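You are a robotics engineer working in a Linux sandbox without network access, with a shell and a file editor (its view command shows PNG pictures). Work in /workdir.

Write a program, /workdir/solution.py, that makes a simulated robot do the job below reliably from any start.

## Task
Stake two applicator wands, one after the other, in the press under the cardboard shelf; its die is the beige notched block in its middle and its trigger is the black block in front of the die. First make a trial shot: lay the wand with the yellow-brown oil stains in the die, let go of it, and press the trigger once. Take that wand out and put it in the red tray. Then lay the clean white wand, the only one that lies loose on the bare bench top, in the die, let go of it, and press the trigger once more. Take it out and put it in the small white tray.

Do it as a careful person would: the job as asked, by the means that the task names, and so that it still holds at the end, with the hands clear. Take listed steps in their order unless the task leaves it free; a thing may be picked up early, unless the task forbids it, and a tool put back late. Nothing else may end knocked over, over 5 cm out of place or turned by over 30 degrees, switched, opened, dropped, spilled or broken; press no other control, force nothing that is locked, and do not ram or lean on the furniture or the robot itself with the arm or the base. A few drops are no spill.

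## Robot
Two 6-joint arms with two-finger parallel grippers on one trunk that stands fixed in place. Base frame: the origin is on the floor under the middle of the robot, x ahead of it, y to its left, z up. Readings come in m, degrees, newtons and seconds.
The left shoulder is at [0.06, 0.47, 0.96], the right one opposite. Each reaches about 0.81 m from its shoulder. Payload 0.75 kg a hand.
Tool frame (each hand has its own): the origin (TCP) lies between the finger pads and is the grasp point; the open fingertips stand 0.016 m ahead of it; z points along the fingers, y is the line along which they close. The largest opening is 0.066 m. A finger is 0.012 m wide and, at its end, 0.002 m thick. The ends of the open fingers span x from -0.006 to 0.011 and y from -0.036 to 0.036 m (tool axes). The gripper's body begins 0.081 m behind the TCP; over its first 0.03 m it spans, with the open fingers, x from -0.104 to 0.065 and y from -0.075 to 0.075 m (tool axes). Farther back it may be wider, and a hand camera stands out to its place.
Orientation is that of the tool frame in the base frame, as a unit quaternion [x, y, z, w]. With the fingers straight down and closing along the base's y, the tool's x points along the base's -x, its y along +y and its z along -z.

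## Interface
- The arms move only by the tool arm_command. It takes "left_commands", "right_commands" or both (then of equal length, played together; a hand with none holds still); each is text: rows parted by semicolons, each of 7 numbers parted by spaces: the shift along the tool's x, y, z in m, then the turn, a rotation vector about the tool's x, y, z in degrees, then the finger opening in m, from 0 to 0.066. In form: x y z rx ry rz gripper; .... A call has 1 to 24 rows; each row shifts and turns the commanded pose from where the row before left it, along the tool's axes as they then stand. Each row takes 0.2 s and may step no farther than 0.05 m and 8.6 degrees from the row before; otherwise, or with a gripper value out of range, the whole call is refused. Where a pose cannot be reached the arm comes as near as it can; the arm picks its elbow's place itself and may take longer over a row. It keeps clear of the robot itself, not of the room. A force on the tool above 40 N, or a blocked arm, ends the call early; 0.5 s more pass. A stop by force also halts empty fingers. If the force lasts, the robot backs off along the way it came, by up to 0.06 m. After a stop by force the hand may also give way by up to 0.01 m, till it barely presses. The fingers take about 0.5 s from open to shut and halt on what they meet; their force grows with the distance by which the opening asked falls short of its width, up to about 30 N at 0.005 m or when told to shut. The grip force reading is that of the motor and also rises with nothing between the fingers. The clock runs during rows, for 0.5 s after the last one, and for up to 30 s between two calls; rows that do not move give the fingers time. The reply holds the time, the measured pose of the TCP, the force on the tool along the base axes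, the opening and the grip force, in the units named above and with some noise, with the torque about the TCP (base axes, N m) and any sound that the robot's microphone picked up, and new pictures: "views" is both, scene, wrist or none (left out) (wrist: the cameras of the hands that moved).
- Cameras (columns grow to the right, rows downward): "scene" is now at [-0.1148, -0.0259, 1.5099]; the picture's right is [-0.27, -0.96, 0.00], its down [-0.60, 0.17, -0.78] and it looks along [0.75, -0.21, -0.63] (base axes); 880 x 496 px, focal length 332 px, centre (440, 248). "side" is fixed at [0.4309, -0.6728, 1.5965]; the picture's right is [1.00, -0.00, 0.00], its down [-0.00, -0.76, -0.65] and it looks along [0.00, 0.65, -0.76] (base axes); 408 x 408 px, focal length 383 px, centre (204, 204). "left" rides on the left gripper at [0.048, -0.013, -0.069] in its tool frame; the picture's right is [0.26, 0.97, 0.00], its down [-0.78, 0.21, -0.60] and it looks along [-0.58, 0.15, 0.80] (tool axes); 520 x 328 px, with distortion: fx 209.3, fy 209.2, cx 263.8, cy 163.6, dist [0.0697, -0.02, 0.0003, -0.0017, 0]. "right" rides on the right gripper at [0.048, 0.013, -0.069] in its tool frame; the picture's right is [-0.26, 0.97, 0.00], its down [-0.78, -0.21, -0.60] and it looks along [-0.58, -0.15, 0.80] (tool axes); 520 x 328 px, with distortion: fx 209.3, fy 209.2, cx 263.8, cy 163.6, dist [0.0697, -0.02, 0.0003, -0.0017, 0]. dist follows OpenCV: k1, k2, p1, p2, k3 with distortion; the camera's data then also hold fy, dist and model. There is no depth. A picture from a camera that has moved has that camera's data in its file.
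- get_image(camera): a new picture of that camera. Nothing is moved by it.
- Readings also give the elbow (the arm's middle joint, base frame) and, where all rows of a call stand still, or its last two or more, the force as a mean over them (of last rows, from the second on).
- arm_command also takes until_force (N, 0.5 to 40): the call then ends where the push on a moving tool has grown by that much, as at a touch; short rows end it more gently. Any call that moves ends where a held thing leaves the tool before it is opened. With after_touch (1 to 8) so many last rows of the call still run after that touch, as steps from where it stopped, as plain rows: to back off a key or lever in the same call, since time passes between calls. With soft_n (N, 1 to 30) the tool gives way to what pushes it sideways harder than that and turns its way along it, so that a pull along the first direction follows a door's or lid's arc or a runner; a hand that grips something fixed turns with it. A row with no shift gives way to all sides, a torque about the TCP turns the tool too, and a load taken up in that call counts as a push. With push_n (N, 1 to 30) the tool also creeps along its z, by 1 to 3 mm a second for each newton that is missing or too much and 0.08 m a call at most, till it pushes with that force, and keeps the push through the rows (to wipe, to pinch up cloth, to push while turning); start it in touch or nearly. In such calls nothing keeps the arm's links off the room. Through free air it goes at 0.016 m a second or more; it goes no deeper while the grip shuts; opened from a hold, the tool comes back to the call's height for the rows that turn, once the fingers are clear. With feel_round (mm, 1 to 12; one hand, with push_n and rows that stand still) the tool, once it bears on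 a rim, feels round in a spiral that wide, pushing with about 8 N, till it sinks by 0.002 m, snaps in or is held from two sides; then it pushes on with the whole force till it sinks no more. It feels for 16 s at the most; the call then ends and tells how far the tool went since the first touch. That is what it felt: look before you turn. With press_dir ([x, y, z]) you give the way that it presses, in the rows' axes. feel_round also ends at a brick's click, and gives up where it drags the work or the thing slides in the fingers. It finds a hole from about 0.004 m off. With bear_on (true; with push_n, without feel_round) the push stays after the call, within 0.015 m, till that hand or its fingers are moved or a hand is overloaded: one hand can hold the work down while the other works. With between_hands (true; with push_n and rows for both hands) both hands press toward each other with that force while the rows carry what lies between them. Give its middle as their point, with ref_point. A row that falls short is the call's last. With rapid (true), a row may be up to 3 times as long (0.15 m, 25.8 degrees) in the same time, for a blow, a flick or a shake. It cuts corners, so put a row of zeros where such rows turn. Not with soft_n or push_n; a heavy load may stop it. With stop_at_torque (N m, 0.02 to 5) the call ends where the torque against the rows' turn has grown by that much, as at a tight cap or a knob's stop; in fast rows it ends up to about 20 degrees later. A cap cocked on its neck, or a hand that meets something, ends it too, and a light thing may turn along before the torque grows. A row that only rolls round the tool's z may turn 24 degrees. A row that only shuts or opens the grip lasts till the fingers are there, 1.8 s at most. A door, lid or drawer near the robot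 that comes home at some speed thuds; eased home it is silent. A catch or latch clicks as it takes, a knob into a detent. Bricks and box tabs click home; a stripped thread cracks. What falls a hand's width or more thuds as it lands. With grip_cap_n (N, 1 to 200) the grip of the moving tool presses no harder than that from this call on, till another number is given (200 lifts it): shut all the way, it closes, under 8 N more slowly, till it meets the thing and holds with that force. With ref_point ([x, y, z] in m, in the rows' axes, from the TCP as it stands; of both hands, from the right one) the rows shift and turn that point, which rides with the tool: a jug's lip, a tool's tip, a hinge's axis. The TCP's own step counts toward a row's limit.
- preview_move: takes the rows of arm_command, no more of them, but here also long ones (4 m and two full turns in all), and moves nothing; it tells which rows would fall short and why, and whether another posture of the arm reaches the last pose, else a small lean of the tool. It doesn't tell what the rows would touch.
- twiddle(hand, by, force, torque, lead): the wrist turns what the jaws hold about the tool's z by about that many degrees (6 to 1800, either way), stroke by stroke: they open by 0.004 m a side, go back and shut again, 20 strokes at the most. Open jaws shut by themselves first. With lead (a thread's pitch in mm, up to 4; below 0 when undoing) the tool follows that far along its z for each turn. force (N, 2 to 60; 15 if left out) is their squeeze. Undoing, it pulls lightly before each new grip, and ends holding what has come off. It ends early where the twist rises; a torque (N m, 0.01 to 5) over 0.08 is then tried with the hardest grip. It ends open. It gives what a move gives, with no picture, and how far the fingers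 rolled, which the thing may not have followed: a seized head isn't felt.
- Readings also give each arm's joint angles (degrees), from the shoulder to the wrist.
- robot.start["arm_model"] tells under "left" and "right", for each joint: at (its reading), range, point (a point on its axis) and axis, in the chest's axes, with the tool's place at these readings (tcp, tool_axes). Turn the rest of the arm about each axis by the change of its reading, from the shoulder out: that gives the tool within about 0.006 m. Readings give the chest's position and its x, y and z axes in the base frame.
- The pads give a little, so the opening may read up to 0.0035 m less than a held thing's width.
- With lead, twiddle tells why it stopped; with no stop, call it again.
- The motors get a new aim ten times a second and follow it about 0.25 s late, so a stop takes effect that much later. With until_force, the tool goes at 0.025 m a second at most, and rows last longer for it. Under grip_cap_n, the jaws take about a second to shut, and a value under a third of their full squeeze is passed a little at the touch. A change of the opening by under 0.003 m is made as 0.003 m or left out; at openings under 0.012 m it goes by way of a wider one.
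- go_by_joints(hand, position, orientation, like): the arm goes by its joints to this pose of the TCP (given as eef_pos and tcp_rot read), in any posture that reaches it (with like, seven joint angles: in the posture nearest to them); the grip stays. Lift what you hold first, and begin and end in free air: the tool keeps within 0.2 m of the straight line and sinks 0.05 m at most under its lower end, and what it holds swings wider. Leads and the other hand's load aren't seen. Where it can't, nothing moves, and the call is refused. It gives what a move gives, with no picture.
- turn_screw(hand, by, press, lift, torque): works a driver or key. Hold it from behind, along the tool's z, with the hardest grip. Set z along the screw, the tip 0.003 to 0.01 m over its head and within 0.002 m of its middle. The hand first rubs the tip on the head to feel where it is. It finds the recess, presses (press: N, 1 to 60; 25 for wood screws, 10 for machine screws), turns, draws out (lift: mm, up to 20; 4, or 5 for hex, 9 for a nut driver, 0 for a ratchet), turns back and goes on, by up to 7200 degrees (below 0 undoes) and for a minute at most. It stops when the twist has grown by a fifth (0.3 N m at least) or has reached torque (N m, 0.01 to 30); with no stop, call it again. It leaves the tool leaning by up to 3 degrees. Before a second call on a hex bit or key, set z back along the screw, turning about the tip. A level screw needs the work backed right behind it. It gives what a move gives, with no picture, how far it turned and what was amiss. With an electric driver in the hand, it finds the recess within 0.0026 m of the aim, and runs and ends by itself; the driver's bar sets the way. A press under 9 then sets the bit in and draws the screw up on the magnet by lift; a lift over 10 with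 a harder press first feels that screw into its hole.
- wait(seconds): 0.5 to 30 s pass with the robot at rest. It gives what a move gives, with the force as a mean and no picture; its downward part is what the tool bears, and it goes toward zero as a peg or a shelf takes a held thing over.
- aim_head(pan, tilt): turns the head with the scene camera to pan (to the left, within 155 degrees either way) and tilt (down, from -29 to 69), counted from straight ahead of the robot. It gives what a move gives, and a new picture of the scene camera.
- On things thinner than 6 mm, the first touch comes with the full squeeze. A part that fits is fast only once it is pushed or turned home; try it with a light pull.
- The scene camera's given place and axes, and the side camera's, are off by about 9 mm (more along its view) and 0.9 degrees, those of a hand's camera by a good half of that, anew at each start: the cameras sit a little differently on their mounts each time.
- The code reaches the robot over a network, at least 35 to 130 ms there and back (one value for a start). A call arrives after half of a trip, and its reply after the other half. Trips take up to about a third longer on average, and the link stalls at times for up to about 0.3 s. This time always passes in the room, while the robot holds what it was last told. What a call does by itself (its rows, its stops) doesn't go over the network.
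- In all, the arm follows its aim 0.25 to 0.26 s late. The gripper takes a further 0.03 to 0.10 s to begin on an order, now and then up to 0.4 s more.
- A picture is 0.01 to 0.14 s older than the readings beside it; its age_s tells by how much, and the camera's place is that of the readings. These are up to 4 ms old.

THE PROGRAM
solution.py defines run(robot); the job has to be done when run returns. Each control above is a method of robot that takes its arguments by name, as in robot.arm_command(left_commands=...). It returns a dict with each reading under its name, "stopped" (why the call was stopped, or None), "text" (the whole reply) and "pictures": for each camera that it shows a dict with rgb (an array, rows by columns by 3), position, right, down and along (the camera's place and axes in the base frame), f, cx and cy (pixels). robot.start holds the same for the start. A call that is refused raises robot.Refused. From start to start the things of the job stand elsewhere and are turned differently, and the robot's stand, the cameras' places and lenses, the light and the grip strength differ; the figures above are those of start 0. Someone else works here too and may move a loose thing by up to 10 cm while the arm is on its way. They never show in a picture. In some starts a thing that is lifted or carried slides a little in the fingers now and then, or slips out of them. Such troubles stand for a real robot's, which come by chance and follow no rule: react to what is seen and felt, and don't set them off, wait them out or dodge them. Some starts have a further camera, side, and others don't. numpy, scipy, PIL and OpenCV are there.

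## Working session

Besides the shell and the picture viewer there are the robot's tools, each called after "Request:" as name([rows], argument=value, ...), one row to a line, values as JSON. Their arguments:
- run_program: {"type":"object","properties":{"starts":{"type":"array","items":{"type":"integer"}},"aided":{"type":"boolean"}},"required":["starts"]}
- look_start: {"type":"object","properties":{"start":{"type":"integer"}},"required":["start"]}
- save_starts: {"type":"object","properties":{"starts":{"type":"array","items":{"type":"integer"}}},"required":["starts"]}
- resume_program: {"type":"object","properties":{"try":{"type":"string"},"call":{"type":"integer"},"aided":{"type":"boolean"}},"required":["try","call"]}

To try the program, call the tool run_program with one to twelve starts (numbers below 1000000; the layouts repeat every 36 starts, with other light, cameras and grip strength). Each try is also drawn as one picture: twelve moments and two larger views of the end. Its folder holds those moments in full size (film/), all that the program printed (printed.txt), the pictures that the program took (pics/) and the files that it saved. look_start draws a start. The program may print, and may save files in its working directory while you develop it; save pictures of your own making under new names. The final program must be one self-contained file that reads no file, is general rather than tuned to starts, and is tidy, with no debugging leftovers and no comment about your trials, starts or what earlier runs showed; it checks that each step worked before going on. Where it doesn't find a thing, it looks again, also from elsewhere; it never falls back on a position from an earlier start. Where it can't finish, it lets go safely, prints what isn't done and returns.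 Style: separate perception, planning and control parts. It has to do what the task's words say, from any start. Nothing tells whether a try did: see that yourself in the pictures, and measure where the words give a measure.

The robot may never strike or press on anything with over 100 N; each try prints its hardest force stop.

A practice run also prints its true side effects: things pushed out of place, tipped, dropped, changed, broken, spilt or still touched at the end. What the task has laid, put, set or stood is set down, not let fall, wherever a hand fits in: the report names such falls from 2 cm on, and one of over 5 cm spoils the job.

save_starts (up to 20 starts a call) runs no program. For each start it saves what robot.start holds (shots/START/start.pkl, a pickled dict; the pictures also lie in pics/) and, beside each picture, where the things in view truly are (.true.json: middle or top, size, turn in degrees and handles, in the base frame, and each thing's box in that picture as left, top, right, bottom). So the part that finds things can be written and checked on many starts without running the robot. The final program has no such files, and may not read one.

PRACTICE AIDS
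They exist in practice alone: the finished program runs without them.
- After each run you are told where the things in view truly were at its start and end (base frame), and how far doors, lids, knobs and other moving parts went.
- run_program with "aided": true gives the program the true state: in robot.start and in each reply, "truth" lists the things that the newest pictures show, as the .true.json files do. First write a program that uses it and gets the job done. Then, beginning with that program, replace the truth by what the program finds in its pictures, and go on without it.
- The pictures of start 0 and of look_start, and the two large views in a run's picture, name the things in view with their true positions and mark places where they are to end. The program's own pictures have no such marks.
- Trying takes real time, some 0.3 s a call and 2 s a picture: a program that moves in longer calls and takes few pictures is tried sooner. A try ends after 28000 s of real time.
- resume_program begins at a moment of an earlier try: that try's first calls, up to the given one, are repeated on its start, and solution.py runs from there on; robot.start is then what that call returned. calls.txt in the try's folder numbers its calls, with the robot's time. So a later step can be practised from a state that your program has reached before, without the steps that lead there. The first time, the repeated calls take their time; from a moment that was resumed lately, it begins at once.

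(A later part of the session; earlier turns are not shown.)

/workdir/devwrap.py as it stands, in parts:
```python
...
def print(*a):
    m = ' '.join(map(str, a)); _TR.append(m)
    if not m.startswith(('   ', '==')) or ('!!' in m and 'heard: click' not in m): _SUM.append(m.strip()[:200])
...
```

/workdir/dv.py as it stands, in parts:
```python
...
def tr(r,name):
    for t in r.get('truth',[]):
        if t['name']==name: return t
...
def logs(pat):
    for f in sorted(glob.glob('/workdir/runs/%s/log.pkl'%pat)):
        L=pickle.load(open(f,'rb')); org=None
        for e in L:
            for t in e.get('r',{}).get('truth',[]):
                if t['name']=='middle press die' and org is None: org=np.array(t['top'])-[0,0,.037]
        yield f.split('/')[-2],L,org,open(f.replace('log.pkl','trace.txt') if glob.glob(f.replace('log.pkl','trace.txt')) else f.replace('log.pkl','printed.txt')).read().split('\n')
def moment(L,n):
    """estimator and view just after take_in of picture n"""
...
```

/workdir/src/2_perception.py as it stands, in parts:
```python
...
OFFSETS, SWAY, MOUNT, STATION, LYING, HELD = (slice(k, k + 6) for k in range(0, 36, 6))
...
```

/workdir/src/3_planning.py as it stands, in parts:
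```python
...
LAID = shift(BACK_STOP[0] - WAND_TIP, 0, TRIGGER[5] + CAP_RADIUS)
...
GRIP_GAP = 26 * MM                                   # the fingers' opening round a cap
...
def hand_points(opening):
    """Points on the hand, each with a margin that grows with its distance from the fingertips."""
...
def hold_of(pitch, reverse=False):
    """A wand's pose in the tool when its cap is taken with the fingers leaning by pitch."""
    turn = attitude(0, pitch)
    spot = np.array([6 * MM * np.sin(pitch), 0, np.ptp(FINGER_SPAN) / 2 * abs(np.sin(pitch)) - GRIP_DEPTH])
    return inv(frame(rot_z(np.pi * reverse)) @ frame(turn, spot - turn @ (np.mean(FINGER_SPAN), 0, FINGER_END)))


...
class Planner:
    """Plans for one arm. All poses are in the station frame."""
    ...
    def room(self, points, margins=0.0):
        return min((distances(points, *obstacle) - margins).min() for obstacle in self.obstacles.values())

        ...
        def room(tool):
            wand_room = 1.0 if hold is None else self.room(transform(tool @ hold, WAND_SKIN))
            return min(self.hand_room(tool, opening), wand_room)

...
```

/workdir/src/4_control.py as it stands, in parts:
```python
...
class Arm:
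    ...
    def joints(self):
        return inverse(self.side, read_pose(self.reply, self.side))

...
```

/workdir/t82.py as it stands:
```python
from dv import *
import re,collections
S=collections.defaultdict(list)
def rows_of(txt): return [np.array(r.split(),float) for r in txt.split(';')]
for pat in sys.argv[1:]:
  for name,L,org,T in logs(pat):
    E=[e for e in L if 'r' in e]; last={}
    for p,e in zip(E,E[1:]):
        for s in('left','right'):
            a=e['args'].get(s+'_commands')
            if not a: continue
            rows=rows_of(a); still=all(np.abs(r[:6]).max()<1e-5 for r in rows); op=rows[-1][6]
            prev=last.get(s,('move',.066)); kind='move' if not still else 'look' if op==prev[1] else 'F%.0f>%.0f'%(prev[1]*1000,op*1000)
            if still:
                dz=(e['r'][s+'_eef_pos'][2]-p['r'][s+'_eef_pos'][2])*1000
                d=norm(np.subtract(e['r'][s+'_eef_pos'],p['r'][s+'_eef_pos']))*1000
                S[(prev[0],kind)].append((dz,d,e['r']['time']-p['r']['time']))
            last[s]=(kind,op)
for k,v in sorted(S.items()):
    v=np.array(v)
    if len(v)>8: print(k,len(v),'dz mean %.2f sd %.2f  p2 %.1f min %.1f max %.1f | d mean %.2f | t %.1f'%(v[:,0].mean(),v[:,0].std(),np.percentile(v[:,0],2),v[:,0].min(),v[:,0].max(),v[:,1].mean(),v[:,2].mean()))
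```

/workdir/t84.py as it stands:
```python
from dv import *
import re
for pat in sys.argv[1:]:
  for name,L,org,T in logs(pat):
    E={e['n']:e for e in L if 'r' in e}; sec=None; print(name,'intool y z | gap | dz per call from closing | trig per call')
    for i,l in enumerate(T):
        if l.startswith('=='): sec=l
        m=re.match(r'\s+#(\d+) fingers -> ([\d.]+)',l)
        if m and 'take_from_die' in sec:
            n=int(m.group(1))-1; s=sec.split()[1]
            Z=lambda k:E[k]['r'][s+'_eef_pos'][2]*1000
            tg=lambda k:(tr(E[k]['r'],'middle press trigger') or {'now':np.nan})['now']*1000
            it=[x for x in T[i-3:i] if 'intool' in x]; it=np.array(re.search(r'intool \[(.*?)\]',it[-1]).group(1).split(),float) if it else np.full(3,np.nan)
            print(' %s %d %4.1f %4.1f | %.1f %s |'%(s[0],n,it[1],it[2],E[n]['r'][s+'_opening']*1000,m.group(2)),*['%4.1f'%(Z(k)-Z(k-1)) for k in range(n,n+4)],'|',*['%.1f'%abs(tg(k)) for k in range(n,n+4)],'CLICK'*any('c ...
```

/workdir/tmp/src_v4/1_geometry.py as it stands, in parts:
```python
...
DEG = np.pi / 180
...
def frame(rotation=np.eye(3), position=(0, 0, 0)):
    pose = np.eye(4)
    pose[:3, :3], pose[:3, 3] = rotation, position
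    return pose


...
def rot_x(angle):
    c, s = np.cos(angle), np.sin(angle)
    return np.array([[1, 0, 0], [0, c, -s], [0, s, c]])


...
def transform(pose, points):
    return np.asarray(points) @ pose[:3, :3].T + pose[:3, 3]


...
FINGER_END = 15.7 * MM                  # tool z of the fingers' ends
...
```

Request:
run_program(starts=[60025,60043], aided=true)

```text
start 60025: the program ran to its end; ended at 1337 s after 912 calls; force stops 0; side effects: none; picture: runs/049_start60025/film.png
truly, at the start (base frame, m): oil-stained wand middle [0.515, -0.397, 0.759], turned 0.0 degrees; middle press die top [0.535, -0.093, 0.787], turned -90.0 degrees; middle press trigger middle [0.524, -0.105, 0.785], slid to -0.0 (shut 0.0, open 0.003); reject tray middle [0.627, -0.394, 0.767], turned -1.0 degrees; applicator wand middle [0.545, 0.216, 0.759], turned -71.0 degrees; weighing tray middle [0.65, 0.285, 0.76], turned 0.0 degrees; staking pin middle [0.561, -0.172, 0.796], slid to -0.0 (shut 0.0, open 0.006); flocked tip middle [0.511, 0.205, 0.759], turned -71.0 degrees; masking tape roll middle [0.654, 0.158, 0.803], turned -20.0 degrees; square bottle cap middle [0.535, 0.327, 0.763], turned -42.0 degrees; wide tape roll middle [0.653, 0.156, 0.772], turned -70.0 degrees; wand stem middle [0.746, 0.069, 0.905], turned 128.0 degrees; wand stem middle [0.746, -0.048, 0.905], turned 146.0 degrees; wand stem middle [0.758, 0.019, 0.905], turned 118.0 degrees; wand stem middle [0.744, 0.045, 0.905], turned -72.0 degrees; wand stem middle [0.771, -0.049, 0.905], turned 178.0 degrees
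truly, at the end (base frame, m): oil-stained wand middle [0.623, -0.402, 0.762], turned 107.0 degrees; middle press die top [0.535, -0.093, 0.787], turned -90.0 degrees; middle press trigger middle [0.524, -0.105, 0.785], slid to -0.0 (shut 0.0, open 0.003); reject tray middle [0.627, -0.394, 0.767], turned -1.0 degrees; applicator wand middle [0.536, -0.093, 0.796], turned 89.0 degrees; weighing tray middle [0.65, 0.285, 0.76], turned 0.0 degrees; square bottle cap middle [0.535, 0.327, 0.763], turned -42.0 degrees; masking tape roll middle [0.654, 0.158, 0.803], turned -20.0 degrees; staking pin middle [0.561, -0.172, 0.796], slid to -0.0 (shut 0.0, open 0.006); wide tape roll middle [0.653, 0.156, 0.772], turned -70.0 degrees; staking pin middle [0.561, -0.039, 0.796], slid to -0.0 (shut 0.0, open 0.006); wand stem middle [0.746, 0.069, 0.905], turned 128.0 degrees; fan head middle [0.592, 0.522, 0.878], turned to -0.0 degrees (shut 0.0, open 45.0); fan rotor middle [0.592, 0.528, 0.88], turned to 0.0 degrees (shut 0.0, open 360.0); flocked tip middle [0.571, -0.093, 0.796], turned 89.0 degrees; wand stem middle [0.744, 0.045, 0.905], turned -72.0 degrees
truly, parts that move: middle press trigger slides from 0 (shut) to 3 (open) mm: -0 at the start, -0 to 1.3 on the way, -0 at the end; staking pin slides from 0 (shut) to 6 (open) mm: -0 at the start, -0 to 5 on the way, -0 at the end; fan head turns from 0 (shut) to 45 (open) degrees: -0 at the start, -0 to -0 on the way, -0 at the end; fan rotor turns from 0 (shut) to 360 (open) degrees: 0 at the start, 0 to 0 on the way, 0 at the end; middle press air lever turns from 90 (shut) to 0 (open) degrees: 0 at the start, 0 to 0 on the way, 0 at the end; fan switch slides from 0 (shut) to 12 (open) mm: 0 at the start,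 0 to 0 on the way, 0 at the end
right r0 g0.0: 0.1/-0.9 1.2/1.1 -1.5/1.4 -0.0/-0.4 1.2/-1.2 -0.7/-0.1 0.7/1.3 clicks 0 | left r29 g0.0: -1.6/-0.0! 2.0/-2.6 0.0/-1.2 0.5/-1.7 -0.0/-0.9 -1.1/0.3 4.2/-4.0 1.8/-2.6 0.8/-2.5 1.6/-2.9 4.2/-3.9 -1.3/-0.2 clicks 0 | calls 912 cpu 131

start 60043: the program ran to its end; ended at 1108 s after 723 calls; force stops 4, the hardest at 40 N; side effects: none; picture: runs/049_start60043/film.png
truly, at the start (base frame, m): oil-stained wand middle [0.515, -0.397, 0.759], turned 0.0 degrees; middle press die top [0.535, -0.093, 0.787], turned -90.0 degrees; middle press trigger middle [0.524, -0.105, 0.785], slid to -0.0 (shut 0.0, open 0.003); reject tray middle [0.644, -0.401, 0.767], turned 146.0 degrees; applicator wand middle [0.545, 0.216, 0.759], turned -71.0 degrees; weighing tray middle [0.65, 0.285, 0.76], turned 0.0 degrees; staking pin middle [0.561, -0.172, 0.796], slid to -0.0 (shut 0.0, open 0.006); flocked tip middle [0.511, 0.205, 0.759], turned -71.0 degrees; masking tape roll middle [0.654, 0.158, 0.803], turned -20.0 degrees; square bottle cap middle [0.535, 0.327, 0.763], turned -42.0 degrees; wide tape roll middle [0.653, 0.156, 0.772], turned -70.0 degrees; wand stem middle [0.746, 0.069, 0.905], turned 128.0 degrees; wand stem middle [0.746, -0.048, 0.905], turned 146.0 degrees; wand stem middle [0.758, 0.019, 0.905], turned 118.0 degrees; wand stem middle [0.744, 0.045, 0.905], turned -72.0 degrees
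truly, at the end (base frame, m): oil-stained wand middle [0.646, -0.405, 0.763], turned 15.0 degrees; middle press die top [0.535, -0.093, 0.787], turned -90.0 degrees; middle press trigger middle [0.524, -0.105, 0.785], slid to -0.0 (shut 0.0, open 0.003); reject tray middle [0.644, -0.401, 0.767], turned 146.0 degrees; applicator wand middle [0.533, -0.111, 0.8], turned 69.0 degrees; weighing tray middle [0.65, 0.285, 0.76], turned 0.0 degrees; square bottle cap middle [0.535, 0.327, 0.763], turned -42.0 degrees; masking tape roll middle [0.654, 0.158, 0.803], turned -20.0 degrees; staking pin middle [0.561, -0.172, 0.796], slid to -0.0 (shut 0.0, open 0.006); wide tape roll middle [0.653, 0.156, 0.772], turned -70.0 degrees; staking pin middle [0.561, -0.039, 0.796], slid to -0.0 (shut 0.0, open 0.006); wand stem middle [0.746, 0.069, 0.905], turned 128.0 degrees; fan head middle [0.592, 0.522, 0.878], turned to -0.0 degrees (shut 0.0, open 45.0); flocked tip middle [0.567, -0.106, 0.805], turned 67.0 degrees; fan rotor middle [0.592, 0.528, 0.88], turned to 0.0 degrees (shut 0.0, open 360.0); wand stem middle [0.744, 0.045, 0.905], turned -72.0 degrees
truly, parts that move: middle press trigger slides from 0 (shut) to 3 (open) mm: -0 at the start, -0 to 0.8 on the way, -0 at the end; staking pin slides from 0 (shut) to 6 (open) mm: -0 at the start, -0 to -0 on the way, -0 at the end; fan head turns from 0 (shut) to 45 (open) degrees: -0 at the start, -0 to -0 on the way, -0 at the end; fan rotor turns from 0 (shut) to 360 (open) degrees: 0 at the start, 0 to 0 on the way, 0 at the end; middle press air lever turns from 90 (shut) to 0 (open) degrees: 0 at the start, 0 to 0 on the way, 0 at the end; fan switch slides from 0 (shut) to 12 (open) mm: 0 at the start, 0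 to 0 on the way, 0 at the end
right r-0 g0.0: -4.3/2.1 -3.3/1.3! -0.5/1.5 -3.4/0.9 -3.1/1.1 -1.4/-0.2 0.5/-0.2 clicks 0 | left r30 g0.0: 4.3/-4.2 -0.9/-0.0 0.5/-0.7 -2.1/0.6 2.0/-2.8 S -1.3/0.2 S S S S S clicks 0 | calls 723 cpu 138
```

```bash
cd /workdir && python t84.py "049*"; python t82.py "049*"
```

```text
049_start60025 intool y z | gap | dz per call from closing | trig per call
 r 114 -0.1 11.9 | 17.6 17.6 | -1.5 -0.1 -0.1  0.2 | 0.0 0.1 0.2 0.0 
 r 153 -1.3  9.5 | 17.6 17.6 | -0.3 -0.1 -0.2  0.6 | 0.5 0.5 0.6 0.3 
 r 196 -0.2 11.7 | 17.4 17.4 | -0.4 -0.2  1.0  0.2 | 0.0 0.0 0.0 0.0 
 r 237  0.7 12.0 | 17.4 17.4 | -0.9 -0.2  0.2  0.4 | 0.0 0.1 0.0 0.0 
 r 277  0.2 11.8 | 17.4 17.4 | -1.1 -0.2  0.4  0.2 | 0.0 0.1 0.0 0.0 
 r 319  0.6 12.1 | 17.4 17.4 | -0.8 -0.1  0.0  0.5 | 0.0 0.1 0.0 0.0 
 r 358 -1.0 11.0 | 17.6 17.6 | -0.6 -0.3  0.3  0.2 | 0.0 0.1 0.0 0.0 
 l 490 -1.9 15.1 | 17.2 17.2 |  0.3  0.0  0.8  1.5 | 0.0 0.0 0.0 0.0 
 l 526 -2.2 15.5 | 16.9 16.9 | -0.3  0.1  1.0  1.0 | 0.3 0.2 0.0 0.0 
 l 561 -2.4 14.7 | 16.9 16.9 |  0.1  0.1  0.3  2.4 | 0.0 0.0 0.0 0.0 
 l 602 -2.1 14.2 | 17.4 17.4 | -0.6 -0.1  0.2  3.9 | 0.8 1.0 0.8 0.0 
 l 640 -2.3 14.8 | 17.2 17.2 |  0.9  0.0  0.7  0.2 | 0.0 0.0 0.0 0.0 
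 l 678 -2.9 14.9 | 17.4 17.4 |  0.4 -0.2  1.1 -0.6 | 0.0 0.0 0.0 0.0 
 l 716 -1.5 15.9 | 16.9 16.9 | -1.0  0.0  1.0  0.5 | 1.3 1.3 0.3 0.0 
 l 760 -2.5 14.7 | 17.4 17.4 | -0.2  0.1  0.4 -0.6 | 0.0 0.0 0.0 0.2 
 l 801 -1.5 15.5 | 16.9 16.9 | -0.9 -0.1  1.2  0.4 | 0.8 0.9 0.0 0.0 
 l 838 -1.7 16.8 | 17.2 17.2 | -0.4 -0.1  0.6  0.9 | 0.0 0.0 0.0 0.0 
 l 878 -3.0 16.0 | 17.6 17.6 | -0.4 -0.3 -0.1  0.4 | 0.0 0.0 0.0 0.0 
049_start60043 intool y z | gap | dz per call from closing | trig per call
 r 104 -0.1 11.9 | 17.4 17.4 | -0.3  0.1  0.1  0.7 | 0.0 0.0 0.0 0.0 
 r 145  0.6 12.4 | 17.8 17.8 | -0.9 -0.2  0.3  2.4 | 0.0 0.1 0.0 0.0 
 r 181 -0.1 12.4 | 17.4 17.4 | -1.4 -0.1  0.5  1.7 | 0.1 0.2 0.0 0.0 
 r 220 -1.0 11.7 | 17.4 17.4 |  0.4 -0.1  0.4  1.7 | 0.0 0.0 0.0 0.0 
 r 258  1.6 12.6 | 17.4 17.4 | -0.5 -0.3  0.3  0.7 | 0.1 0.1 0.0 0.0 
 r 296 -0.1 12.2 | 17.4 17.4 | -0.3 -0.2  0.4  1.1 | 0.0 0.0 0.0 0.0 
 r 335  0.7 12.3 | 17.4 17.4 | -0.6 -0.1  0.3  2.0 | 0.1 0.2 0.0 0.0 
 l 465 -1.3 16.1 | 17.0 17.0 |  0.5 -0.3  0.1  1.2 | 0.0 0.0 0.0 0.0 
 l 503 -2.6 15.8 | 16.6 16.6 |  1.2 -1.7  1.4  4.2 | 0.0 0.8 0.0 0.0 
 l 540 -1.3 14.8 | 17.0 17.0 |  0.7  0.7  0.7  1.2 | 0.0 0.0 0.0 0.0 
 l 578 -2.5 14.5 | 17.4 17.4 |  0.1  0.3  0.8  1.8 | 0.3 0.0 0.0 0.0 
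 l 617 -2.3 15.8 | 16.6 16.6 |  0.6 -0.7  1.3  2.7 | 0.0 0.7 0.0 0.0 
 l 637 -2.6 14.6 | 17.8 17.4 |  0.4 -0.1 -0.3 -0.1 | 0.0 0.0 0.0 0.1 
 l 680 -2.8 16.1 | 16.6 16.6 |  0.7  0.2  0.4  0.4 | 0.0 0.0 0.0 0.0 
('F0>20', 'look') 38 dz mean -0.02 sd 0.18  p2 -0.4 min -0.4 max 0.4 | d mean 0.20 | t 1.0
('F20>26', 'look') 38 dz mean -0.03 sd 0.18  p2 -0.4 min -0.4 max 0.3 | d mean 0.21 | t 1.0
('F26>0', 'look') 40 dz mean -0.11 sd 0.34  p2 -0.9 min -1.7 max 0.7 | d mean 0.35 | t 1.0
('F26>66', 'look') 38 dz mean 0.34 sd 0.27  p2 -0.0 min -0.1 max 1.4 | d mean 0.40 | t 1.0
('F66>26', 'look') 40 dz mean 0.26 sd 0.21  p2 -0.1 min -0.1 max 0.7 | d mean 0.33 | t 1.0
('look', 'F0>20') 27 dz mean -0.11 sd 0.56  p2 -1.6 min -1.8 max 0.6 | d mean 0.78 | t 1.8
('look', 'F20>26') 38 dz mean -0.09 sd 0.40  p2 -1.0 min -1.1 max 1.2 | d mean 0.63 | t 1.0
('look', 'F26>0') 40 dz mean -0.17 sd 0.65  p2 -1.4 min -1.5 max 1.2 | d mean 1.10 | t 2.1
('look', 'F66>26') 40 dz mean 0.98 sd 1.22  p2 -0.7 min -0.7 max 3.7 | d mean 1.60 | t 4.3
('look', 'look') 42 dz mean 0.23 sd 0.16  p2 -0.0 min -0.2 max 0.5 | d mean 0.30 | t 0.9
('move', 'F0>20') 11 dz mean -0.05 sd 1.83  p2 -3.5 min -4.2 max 4.3 | d mean 1.56 | t 1.3
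('move', 'F26>66') 38 dz mean 0.68 sd 0.91  p2 -0.7 min -0.8 max 3.2 | d mean 1.10 | t 1.2
('move', 'look') 340 dz mean 0.06 sd 0.47  p2 -0.6 min -2.4 max 3.9 | d mean 0.42 | t 0.8
```

```bash
cd /workdir; grep -n "#63[0-9] \|#64[0-9] \|setback" runs/049_start60043/trace.txt | head -40 | cut -c1-200; sed -n '/#680 /,$p' runs/049_start60043/trace.txt | cut -c1-200 | head -70
```

```text
679:   setback the wand slipped out of the fingers
689:   #630 creep ask [ -0.4  -4.8 -14.1] got [ -0.7  -4.5 -14. ]
690:   #631 creep ask [ 0.2 -3.1 -4.7] got [ 1.2 -3.8 -5.3]
691:   #631 sink(2) ([-22.9   7.5  67.8] y0 p35 r-30) err [1.  0.1 0.8] rot 0.3 e35
692:   #632 press q0.69 tool ([-21.6   7.6  69. ] y0 p35 r-30)
693:   #632 lying q0.74 ([-14.3  -2.8  45.9] h2.3 d0.1) true [ 2 -1 46] err [ 0.2 -1.2 -0.1] tilt 90 intool [-8.3 -2.4 24.8]
694:   #633 creep ask [-1.2 -4.1 -8.1] got [-1.6 -3.7 -8.6]
695:   #634 creep ask [ 0.4 -2.  -2.3] got [ 1.  -1.2 -1.1]
696:   #635 creep ask [-0.6 -0.8 -1.5] got [-1.2 -1.8 -2.2]
697:   #635 sink(3) ([-22.8   1.7  57.8] y0 p35 r-30) err [-0.6 -1.  -0.8] rot 0.8 e31
698:   #636 press q0.66 tool ([-23.3   0.6  57.2] y0 p34 r-29)
699:   #636 lying q0.73 ([-14.3  -2.8  45.9] h2.3 d0.1) true [ 2 -1 46] err [ 0.2 -1.1 -0.1] tilt 90 intool [ 1.  -2.6 14.6]
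700:   #638 fingers -> 17.4 force 9.2
701:   #640 !! stopped in row 3 (left hand): the force on the tool passed its limit at 40 N (the readings are from after the stop); the commanded pose is now the measured one stopped in row 3 (left ha
702:   #641 !! stopped in row 3 (left hand): the force on the tool passed its limit at 40 N (the readings are from after the stop); the commanded pose is now the measured one stopped in row 3 (left ha
703:   #642 !! stopped in row 4 (left hand): the force on the tool passed its limit at 40 N (the readings are from after the stop); the commanded pose is now the measured one stopped in row 4 (left ha
704:   #643 lift_off(5) got [ 0.7 -0.2  1.7] e30
705:   #644 !! stopped in row 2 (left hand): the force on the tool passed its limit at 40 N (the readings are from after the stop); the commanded pose is now the measured one stopped in row 2 (left ha
706:   #645 slide(2) ([-22.9   0.7 102.6] y0 p34 r-29) err [ 0.2 -0.8  1.1] rot 0.9 e31
707:   #646 held q0.68 ([-17.8  -5.7  94.4] h3.1 d2.0) true [ 2 -4 93] err [-3.3 -0.8  0.8] tilt 90 intool [-2.4 -0.2 12.3]
708:SLID#646 x-4 d0
710:   #647 travel(1) ([-29.4   7.5 108.1] y-4 p32 r-30) err [ 0.  -1.9  1.1] rot 0.8 e37
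711:   #648 held q0.84 ([-21.2  -0.7  98.8] h-2.0 d4.7) true [-6 -1 96] err [ 1.2 -0.2  1.5] tilt 93 intool [ 1.  -0.4 14.6]
712:SLID#648 x4 d-0
713:   #648 press q0.67 tool ([-29.9   6.1 108.4] y-5 p32 r-31)
714:   #649 slide(1) ([-27.8   7.6  85.4] y-4 p32 r-30) err [ 0.8 -2.3  0.7] rot 1.0 e37
753:   setback the wand slipped out of the fingers
766:   setback the left hand has no way to get at the wand
779:   setback the left hand has no way to get at the wand
792:   setback the left hand has no way to get at the wand
805:   setback the left hand has no way to get at the wand
```

```bash
cd /workdir && python - <<'E'
from dv import *
P=[]
for pat in ('04[1-59]*',):
  for name,L,org,T in logs(pat):
    for e in L:
        if 'r' in e:
            t=tr(e['r'],'middle press trigger'); p=tr(e['r'],'staking pin')
            if t and p and (t['now']>.0008 or p['now']>.0002): P.append((round(t['now']*1000,1),round(p['now']*1000,1)))
import collections
D=collections.defaultdict(list)
for t,p in P: D[t].append(p)
for t in sorted(D): print(t,D[t])
E
```

```text
0.9 [-0.0, -0.0, -0.0, -0.0, -0.0, -0.0, -0.0, -0.0, -0.0, -0.0, -0.0, -0.0, -0.0, -0.0, -0.0]
1.0 [-0.0, -0.0, -0.0, -0.0, 4.0, -0.0, -0.0]
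1.1 [-0.0, -0.0, -0.0, -0.0, -0.0, -0.0, -0.0, -0.0, -0.0, -0.0, 2.3]
1.2 [0.6, -0.0, -0.0, -0.0, 3.7, -0.0, -0.0, 0.0, 4.5, -0.0, -0.0, -0.0, -0.0, 0.1, 1.8, -0.0, -0.0, 3.9]
1.3 [4.7, 4.7, 5.2, 5.0, 4.9, 4.6, 4.6]
1.4 [4.7, 4.7, 4.8, 4.8, 5.2, 5.0]
1.5 [4.9, 4.7, 4.7, 4.8, 4.7, 4.7, 5.2, 5.0, 5.0]
1.6 [5.1, 4.8, 4.8, 4.8, 5.2, 5.2, 5.0]
1.7 [5.4, 4.7, 4.8, 4.8, 4.5, 4.5, 4.7, 4.7, 5.2]
1.8 [4.7, 4.7]
1.9 [4.7, 4.6, 4.7, 4.7, 5.2, 5.0]
2.0 [4.6, 4.7, 4.7, 4.7, 4.7, 5.0]
2.1 [4.4]
2.2 [4.7, 4.7]
2.3 [4.7]
2.4 [4.8]
2.7 [4.9]
3.0 [6.0]
```

```bash
cd /workdir && sed -n 108,154p src/1_geometry.py; cat > t85.py <<'E'
from dv import *
name,L,org,T=next(logs('049*60025'))
n=[e['n'] for e in L if e['name']=='track' and e['side']=='left' and e['block']==STATION][12]
est,v,r=moment(L,n); P=Planner(est)
print('pitch: roll -> elbow/wrist5/room')
for p in (30,35,40,45,50,55,60):
    out=[]
    for roll in range(8,34,4):
        tool=LAID@frame(rot_x(-roll*DEG))@inv(hold_of(p*DEG)); j=est.joints(tool)/DEG
        pts,mg=hand_points(GRIP_GAP); far=norm(pts[:,[0,2]]-(0,FINGER_END),axis=1)>.03
        out.append('%d: %3.0f/%3.0f/%5.1f'%(roll,j[2],j[4],P.room(transform(tool,pts[far]),mg[far])*1000))
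    print(p,' | '.join(out))
E
python t85.py
```

```text
def read_pose(reply, side):
    return frame(Rotation.from_quat(reply[side + "_tcp_rot"]).as_matrix(), reply[side + "_eef_pos"])


# The shapes of the things. Boxes are given as x from, x to, y from, y to, z from, z to.
DIE = MM * np.array([
    [16.8, 34.9, 4.0, 24.5, 10.4, 51.0],
    [16.8, 34.9, -12.7, -4.0, 10.4, 51.0],
    [16.8, 34.9, -29.0, -17.2, 10.4, 51.0],
    [16.8, 34.9, -54.5, -34.6, 10.4, 51.0],
    [16.8, 34.9, -54.5, 24.5, 10.4, 44.1]])
TRIGGER = MM * np.array([-23.1, 1.5, -35.9, 12.0, 10.4, 37.0])
BACK_STOP = MM * np.array([51.3, 57.1, -37.6, 5.7, 11.2, 66.0])
BRACKETS = MM * np.array([[4.5, 51.5, 62.4, 85.7, 12.1, 78.3], [4.5, 51.5, -115.9, -91.8, 12.1, 78.3]])
BASE_PLATE = MM * np.array([-37, 130, -172, 143, 0, 10.7])
WORKPLACE = np.vstack([DIE, TRIGGER, BACK_STOP, BRACKETS, BASE_PLATE, MM * np.array([
    [-65, 900, -1200, 1200, -60, 0],                                  # bench top
    [-27, 60, 62, 211, 0, 26], [-27, 60, -237, -92, 0, 26],           # feet and bolts
    [4, 72, 87, 211, 0, 70], [4, 72, -237, -115, 0, 70],              # cylinders
    [35, 75, 90, 141, 0, 125], [35, 75, -169, -120, 0, 125],          # air fittings
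    [-20, 52, 203, 213, 0, 65], [-20, 52, -239, -229, 0, 65],         # guards
    [-20, 4, 120, 211, 0, 43], [-20, 4, -237, -150, 0, 43],
    [70, 432, -270, 340, 121, 150], [105, 432, -265, 315, 146, 260],  # loose shelf and its load
    [72, 432, -237, 204, 0, 125], [72, 432, 204, 296, 0, 65],         # under the shelf
    [225, 300, -355, -265, 0, 70],                                    # air valve
    [-18, 18, 402, 438, 0, 27], [60, 210, 450, 550, 0, 42],           # odds and ends
    [-30, 125, 550, 700, 0, 190]])])                                  # fan

CAP_RADIUS, CAP_HALF = 9 * MM, 10.5 * MM
STEM_PROFILE = MM * np.array([[10.5, 2.5], [43.5, 2.35], [51.5, 2.25], [59.5, 1.85], [64.8, 1.1]])  # x, radius
WAND_TIP = 65.5 * MM
WAND_LEAN = 6.3 * DEG  # a loose wand lies either level or leaning this much on its tip
TRAY_FLOOR = 3 * MM

FINGER_END = 15.7 * MM                  # tool z of the fingers' ends
FINGER_SPAN = (-1.2 * MM, 8.5 * MM)     # tool x of the ends' lower and upper corner
FINGER_FLARE = (-0.36, 0.2)             # how those two edges run out in x, per length
FINGER_GAPE, FINGER_SWELL = 0.1, 0.44   # how the inner and the outer face run out in y
FINGER_THICKNESS = 2 * MM


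def floor_under(points):
    """The height of the bench or of what stands on it under each point; -1 beyond the bench."""
    boxes = WORKPLACE[WORKPLACE[:, 4] < 0.1]
    places = points[..., None, :2]
    over = ((places > boxes[:, 0:4:2]) & (places < boxes[:, 1:4:2])).all(-1)
    return np.where(over, boxes[:, 5], -1).max(-1)
pitch: roll -> elbow/wrist5/room
30 8:   0/ 68/ 20.1 | 12:   0/ 65/ 20.1 | 16:   0/ 61/ 20.1 | 20:   0/ 57/ 20.1 | 24:  13/ 48/ 20.1 | 28:  24/ 38/ 20.1 | 32:  31/ 31/ 20.1
35 8:   0/ 66/ 20.1 | 12:   0/ 62/ 20.1 | 16:   0/ 59/ 20.1 | 20:   0/ 55/ 20.1 | 24:  20/ 42/ 20.1 | 28:  28/ 35/ 20.1 | 32:  34/ 28/ 20.1
40 8:   0/ 64/ 20.1 | 12:   0/ 60/ 20.1 | 16:   0/ 57/ 20.1 | 20:  13/ 48/ 20.1 | 24:  24/ 40/ 20.1 | 28:  31/ 33/ 20.1 | 32:  36/ 27/ 20.1
45 8:   0/ 62/ 20.1 | 12:   0/ 59/ 20.1 | 16:   0/ 56/ 20.1 | 20:  17/ 46/ 20.1 | 24:  25/ 39/ 20.1 | 28:  31/ 34/ 20.1 | 32:  36/ 29/ 20.1
50 8:   0/ 61/ 20.1 | 12:   0/ 58/ 20.1 | 16:   0/ 55/ 20.1 | 20:  18/ 46/ 20.1 | 24:  26/ 40/ 20.1 | 28:  31/ 36/ 20.1 | 32:  36/ 32/ 20.1
55 8:   0/ 60/ 20.1 | 12:   0/ 57/ 20.1 | 16:   3/ 54/ 20.1 | 20:  18/ 47/ 20.1 | 24:  25/ 42/ 20.1 | 28:  30/ 39/ 20.1 | 32:  34/ 36/ 20.1
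60 8:   0/ 59/ 20.1 | 12:   0/ 57/ 20.1 | 16:   0/ 55/ 20.1 | 20:  15/ 49/ 20.1 | 24:  22/ 45/ 20.1 | 28:  27/ 42/ 20.1 | 32:  31/ 40/ 20.1
```

```bash
cd /workdir && python - <<'E'
from dv import *
import re
for pat in ('02[4-9]*','03[0-1]*','03[4-9]*'):
  for name,L,org,T in logs(pat):
    E={e['n']:e for e in L if 'r' in e}
    secs=[(l.split()[2],int(l.split('#')[1])) for l in T if l.startswith('==')]
    for (a,n0),(b,n1) in zip(secs,secs[1:]):
        if a=='press_trigger':
            v=[(tr(E[k]['r'],'middle press trigger') or {'now':np.nan})['now']*1000 for k in range(n0,n1+1)]; c=['click' in E[k]['r']['text'] for k in range(n0,n1+1)]
            s=' '.join('%.1f%s'%(x,'C'*cc) for x,cc in zip(v,c) if x>.15 or cc)
            if s: print(name[:3],s,end=' | ')
E
```

```text
024 nanC | 024 nanC | 024 nanC | 024 nanC | 024 nanC | 024 nanC | 024 nanC | 024 nanC | 024 nanC | 024 nanC | 024 nanC | 024 nanC | 025 0.5 2.1C 1.3 | 025 1.6 1.9C 1.0 | 025 0.4 1.3 2.0C 1.6 | 025 1.0 2.1C 2.1 1.4 0.5 | 025 0.7 1.9C 0.2 | 025 1.3 1.9C 1.3 | 025 0.3 1.2 2.0C 1.2 | 025 1.2 1.4 2.0C | 026 0.8 1.1 1.4 1.9C 1.4 | 026 1.2 2.3C 1.0 | 026 0.3 1.4 2.3C | 026 1.3 2.1C | 026 1.2 1.5 1.4 3.0C 1.5 | 026 1.1 2.0C 1.4 | 026 0.7 2.0C 1.2 | 026 1.9C 1.4 | 026 0.3 1.8 2.8C 0.6 | 026 1.4 2.4C | 026 1.0 2.3C | 026 0.3 1.8C 1.3 | 026 0.4 2.1C 1.7 1.4 | 026 1.5 2.6C 1.4 | 026 0.5 0.6 1.7 3.0C | 026 0.8 1.9C 1.3 | 026 0.8 1.8C 1.6 1.0 | 028 0.3 1.6 2.1C 1.5 | 028 1.2 2.1C | 028 1.3 2.2C 0.7 | 028 0.5 1.3 2.4C 1.4 0.2 | 028 0.5 1.8 2.7C 2.3 1.5 | 028 1.5 3.0C 2.3 1.4 | 028 0.7 1.9C 0.6 | 028 0.8 1.6 2.2C 1.6 0.2 | 029 0.5 1.7 2.6C 1.5 1.3 | 029 1.1 1.1 1.9C 1.3 0.3 | 029 0.8 2.2C 1.6 | 029 0.4 1.5 2.3C 1.9 | 029 1.3 2.1C | 029 0.4 2.3C | 029 1.3 2.3C | 029 0.9 1.3 1.3 1.7 3.0C | 029 0.7 1.6 2.3C | 029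 0.7 1.0 1.4 2.0C | 029 0.3 1.0 3.0C 1.9 1.6 | 029 1.1 1.2 1.9C 1.2 0.6 | 030 0.2 0.8 1.7 3.0C | 030 0.6 1.8C | 030 0.9 2.1C 0.2 | 030 0.5 1.1 1.2 2.4C 0.6 | 030 0.3 1.1 1.6 2.6C 1.8 0.5 | 030 0.7 0.7 1.6 3.0C 1.3 | 030 1.5 2.7C 0.9 0.5 | 030 0.3 0.8 2.0C 1.2 | 031 1.6 2.3C | 031 0.8 1.5 2.8C 2.3 1.4 | 031 0.4 1.7 3.0C 1.9 0.2 | 031 0.7 1.3 2.3C | 031 1.0 1.8 2.8C 1.9 1.0 | 031 2.0C 1.2 | 031 0.6 1.5 2.6C 1.3 | 031 0.9 1.2 3.0C 0.7 | 031 0.8 2.0C | 031 1.0 1.1 2.6C | 031 0.8 1.7 2.4C 1.6 1.3 | 031 1.6 2.7C 1.5 1.2 | 031 0.5 1.8 3.0C 2.2 1.5 | 031 0.4 1.6 2.2C 1.6 0.8 | 031 0.8 1.9C | 031 0.5 0.2 1.3 2.0C 1.1 | 036 0.7 0.8 2.6C 1.6 | 036 0.6 1.0 1.9C 0.4 | 036 0.7 1.9C 1.3 | 036 0.8 1.8C 1.2 | 036 0.8 1.7 2.6C 1.6 | 036 2.8C 2.1 1.7 | 036 0.2 1.9C | 036 0.5 1.6 1.5 3.0C | 036 0.2 0.8 1.0 1.7 3.0C | 036 1.8 3.0C | 
```

```bash
cd /workdir && python - <<'E'
from dv import *
for name,L,org,T in logs('049*60043'):
    E={e['n']:e for e in L if 'r' in e}
    for k in list(range(636,646))+list(range(679,687)):
        r=E[k]['r']; w=tr(r,'applicator wand'); print(k,np.array(r['left_contact_force']).round(0),np.array(r['left_joint angles'])[[1,3,5]],((np.array(r['left_eef_pos'])-org)*1000).round(1),round(r['left_opening']*1000,1),((np.array(w['centre'])-org)*1000).round(),w['yaw'],w['tilt'],(r['stopped'] or '')[:20])
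    i=[i for i,l in enumerate(T) if 'slipped out' in l][1]; print(*[l[:170] for l in T[i-9:i+14]],sep='\n')
E
```

```text
636 [-16.  25.   4.] [64.  42.2 33. ] [-19.6   9.3  58.6] 25.9 [ 2. -1. 46.] 93.0 90 
637 [-17.  25.   5.] [64.2 41.8 33.5] [-19.5   9.1  59. ] 17.8 [ 2. -3. 46.] 98.0 91 
638 [-9. 12.  5.] [64.3 41.6 33.5] [-19.2   9.3  58.9] 17.4 [ 2. -3. 46.] 98.0 90 
639 [-20.  30.   6.] [64.7 40.8 34. ] [-18.7   8.5  58.6] 17.4 [ 2. -3. 46.] 98.0 90 
640 [ 4. -5. -1.] [64.7 40.8 33.9] [-18.6   8.2  58.5] 17.8 [ 3. -3. 46.] 99.0 89 stopped in row 3 (le
641 [-11.  16.   0.] [64.4 41.3 33.6] [-18.8   9.   58.7] 17.4 [ 2. -3. 46.] 98.0 89 stopped in row 3 (le
642 [ 5. -6. -1.] [64.4 41.2 33.8] [-18.8   8.9  59.8] 17.4 [ 2. -3. 47.] 98.0 90 stopped in row 4 (le
643 [  6.  -9. -16.] [64.2 41.4 33.8] [-18.5   9.1  60.6] 17.4 [ 3. -3. 48.] 98.0 90 
644 [-14.  18.   4.] [63.5 41.4 34.3] [-19.    9.   68.2] 17.4 [ 2. -4. 55.] 98.0 91 stopped in row 2 (le
645 [ 6. -9. -8.] [59.8 41.9 36.6] [-19.5   8.3 104.9] 17.4 [ 2. -4. 92.] 96.0 90 
679 [-13.  18.   5.] [62.  46.3 29.7] [-19.4  13.6  60.5] 25.9 [ 2.  0. 46.] 89.0 90 
680 [-10.  14.   4.] [62.2 45.9 29.8] [-20.3  11.9  61.2] 16.6 [ 2. -2. 46.] 96.0 90 
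681 [-6.  8.  5.] [62.2 45.9 29.7] [-19.9  11.7  61.4] 16.6 [ 2. -3. 47.] 96.0 89 
682 [-7.  9.  4.] [62.6 44.9 30.3] [-19.2  10.4  61.8] 16.6 [ 3. -3. 47.] 98.0 89 
683 [ 16. -24.  -9.] [62.5 44.9 30.2] [-19.1  10.3  62.2] 16.6 [ 3. -3. 47.] 98.0 89 
684 [ 17. -26. -10.] [62.4 45.2 29.9] [-19.   10.5  62.8] 16.6 [ 3. -3. 48.] 99.0 90 
685 [ 18. -25. -12.] [62.3 45.2 30. ] [-19.2  10.3  64.1] 16.6 [ 3. -3. 48.] 100.0 91 
686 [ 4. -8.  0.] [57.9 45.8 32.9] [-19.2  10.4 106.9] 0.0 [ -2. -18.  50.] 69.0 80 stopped in row 6 (le
   #676 lying q0.76 ([-14.2   0.2  46. ] h-1.5 d0.1) true [ 2  0 46] err [ 0.3 -0.2 -0.1] tilt 90 intool [-7.5 -2.6 24.5]
   #677 creep ask [-0.7 -3.9 -7.7] got [-1.6 -4.  -8.2]
   #678 creep ask [ 0.8 -1.4 -2.2] got [-0.1 -1.8 -1.6]
   #678 sink(2) ([-22.6   5.   57.8] y-1 p35 r-30) err [-0.9 -0.3  0.7] rot 0.2 e35
   #679 press q0.65 tool ([-23.4   4.6  58.8] y-1 p35 r-30)
   #679 lying q0.73 ([-14.2   0.2  46. ] h-1.4 d0.1) true [ 2  0 46] err [ 0.3 -0.2 -0. ] tilt 90 intool [ 0.2 -2.8 16.1]
   #681 fingers -> 16.6 force 9.1
   #685 lift_off(4) got [ 0.8 -1.4  2.7] e34
   #686 !! stopped in row 6 (left hand): the held thing left the tool; the commanded pose is now the measured one stopped in row 6 (left hand): the held thing left the to
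   setback the wand slipped out of the fingers
== left get_clear #686
== left over_die #688
   #689 travel(1) ([-22.8  30.5  98.8] y-0 p35 r-30) err [ 0.9 -1.3  7.9] rot 0.9 e45
   #690 press q0.64 tool ([-22.   28.6 106.1] y-0 p35 r-31)
   #690 lying q0.36 ([-12.6   0.5  46. ] h-0.4 d-0.0) true [ -2 -18  50] err [ 5.9 18.3 -4. ] tilt 80 intool [-30.4  -6.6  59.3]
   #690 lying q0.86 ([-18.9 -18.4  49.8] h5.0 d-6.3) true [ -2 -18  50] err [-0.6  1.   1.6] tilt 80 intool [-39.2  11.5  60.9]
== left take_from_die #690
   #691 travel(1) ([-73.1  -2.3 109.8] y-1 p40 r-14) err [1.5 0.4 6. ] rot 0.7 e28
   #692 lying q0.91 ([-17.4 -21.5  48.8] h9.7 d-15.0) true [ -2 -18  50] err [ 0.3 -0.9  3.1] tilt 80 intool [-5.4  0.8 89.6]
   #693 travel(1) ([-73.6  29.3  89. ] y-8 p46 r-46) err [ 0.7 -1.5  4.2] rot 0.5 e71
   #694 lying q0.92 ([-14.8 -23.8  47.9] h12.5 d-13.7) true [ -2 -18  50] err [ 2.8 -2.3  1.9] tilt 80 intool [-2.2 -5.2 90.7]
   #694 lying q0.82 ([-16.  -22.   47.5] h7.9 d-9.7) true [ -2 -18  50] err [ 2.1 -1.8  0.3] tilt 80 intool [-2.4 -5.2 88.9]
   setback the left hand has no way to get at the wand
```

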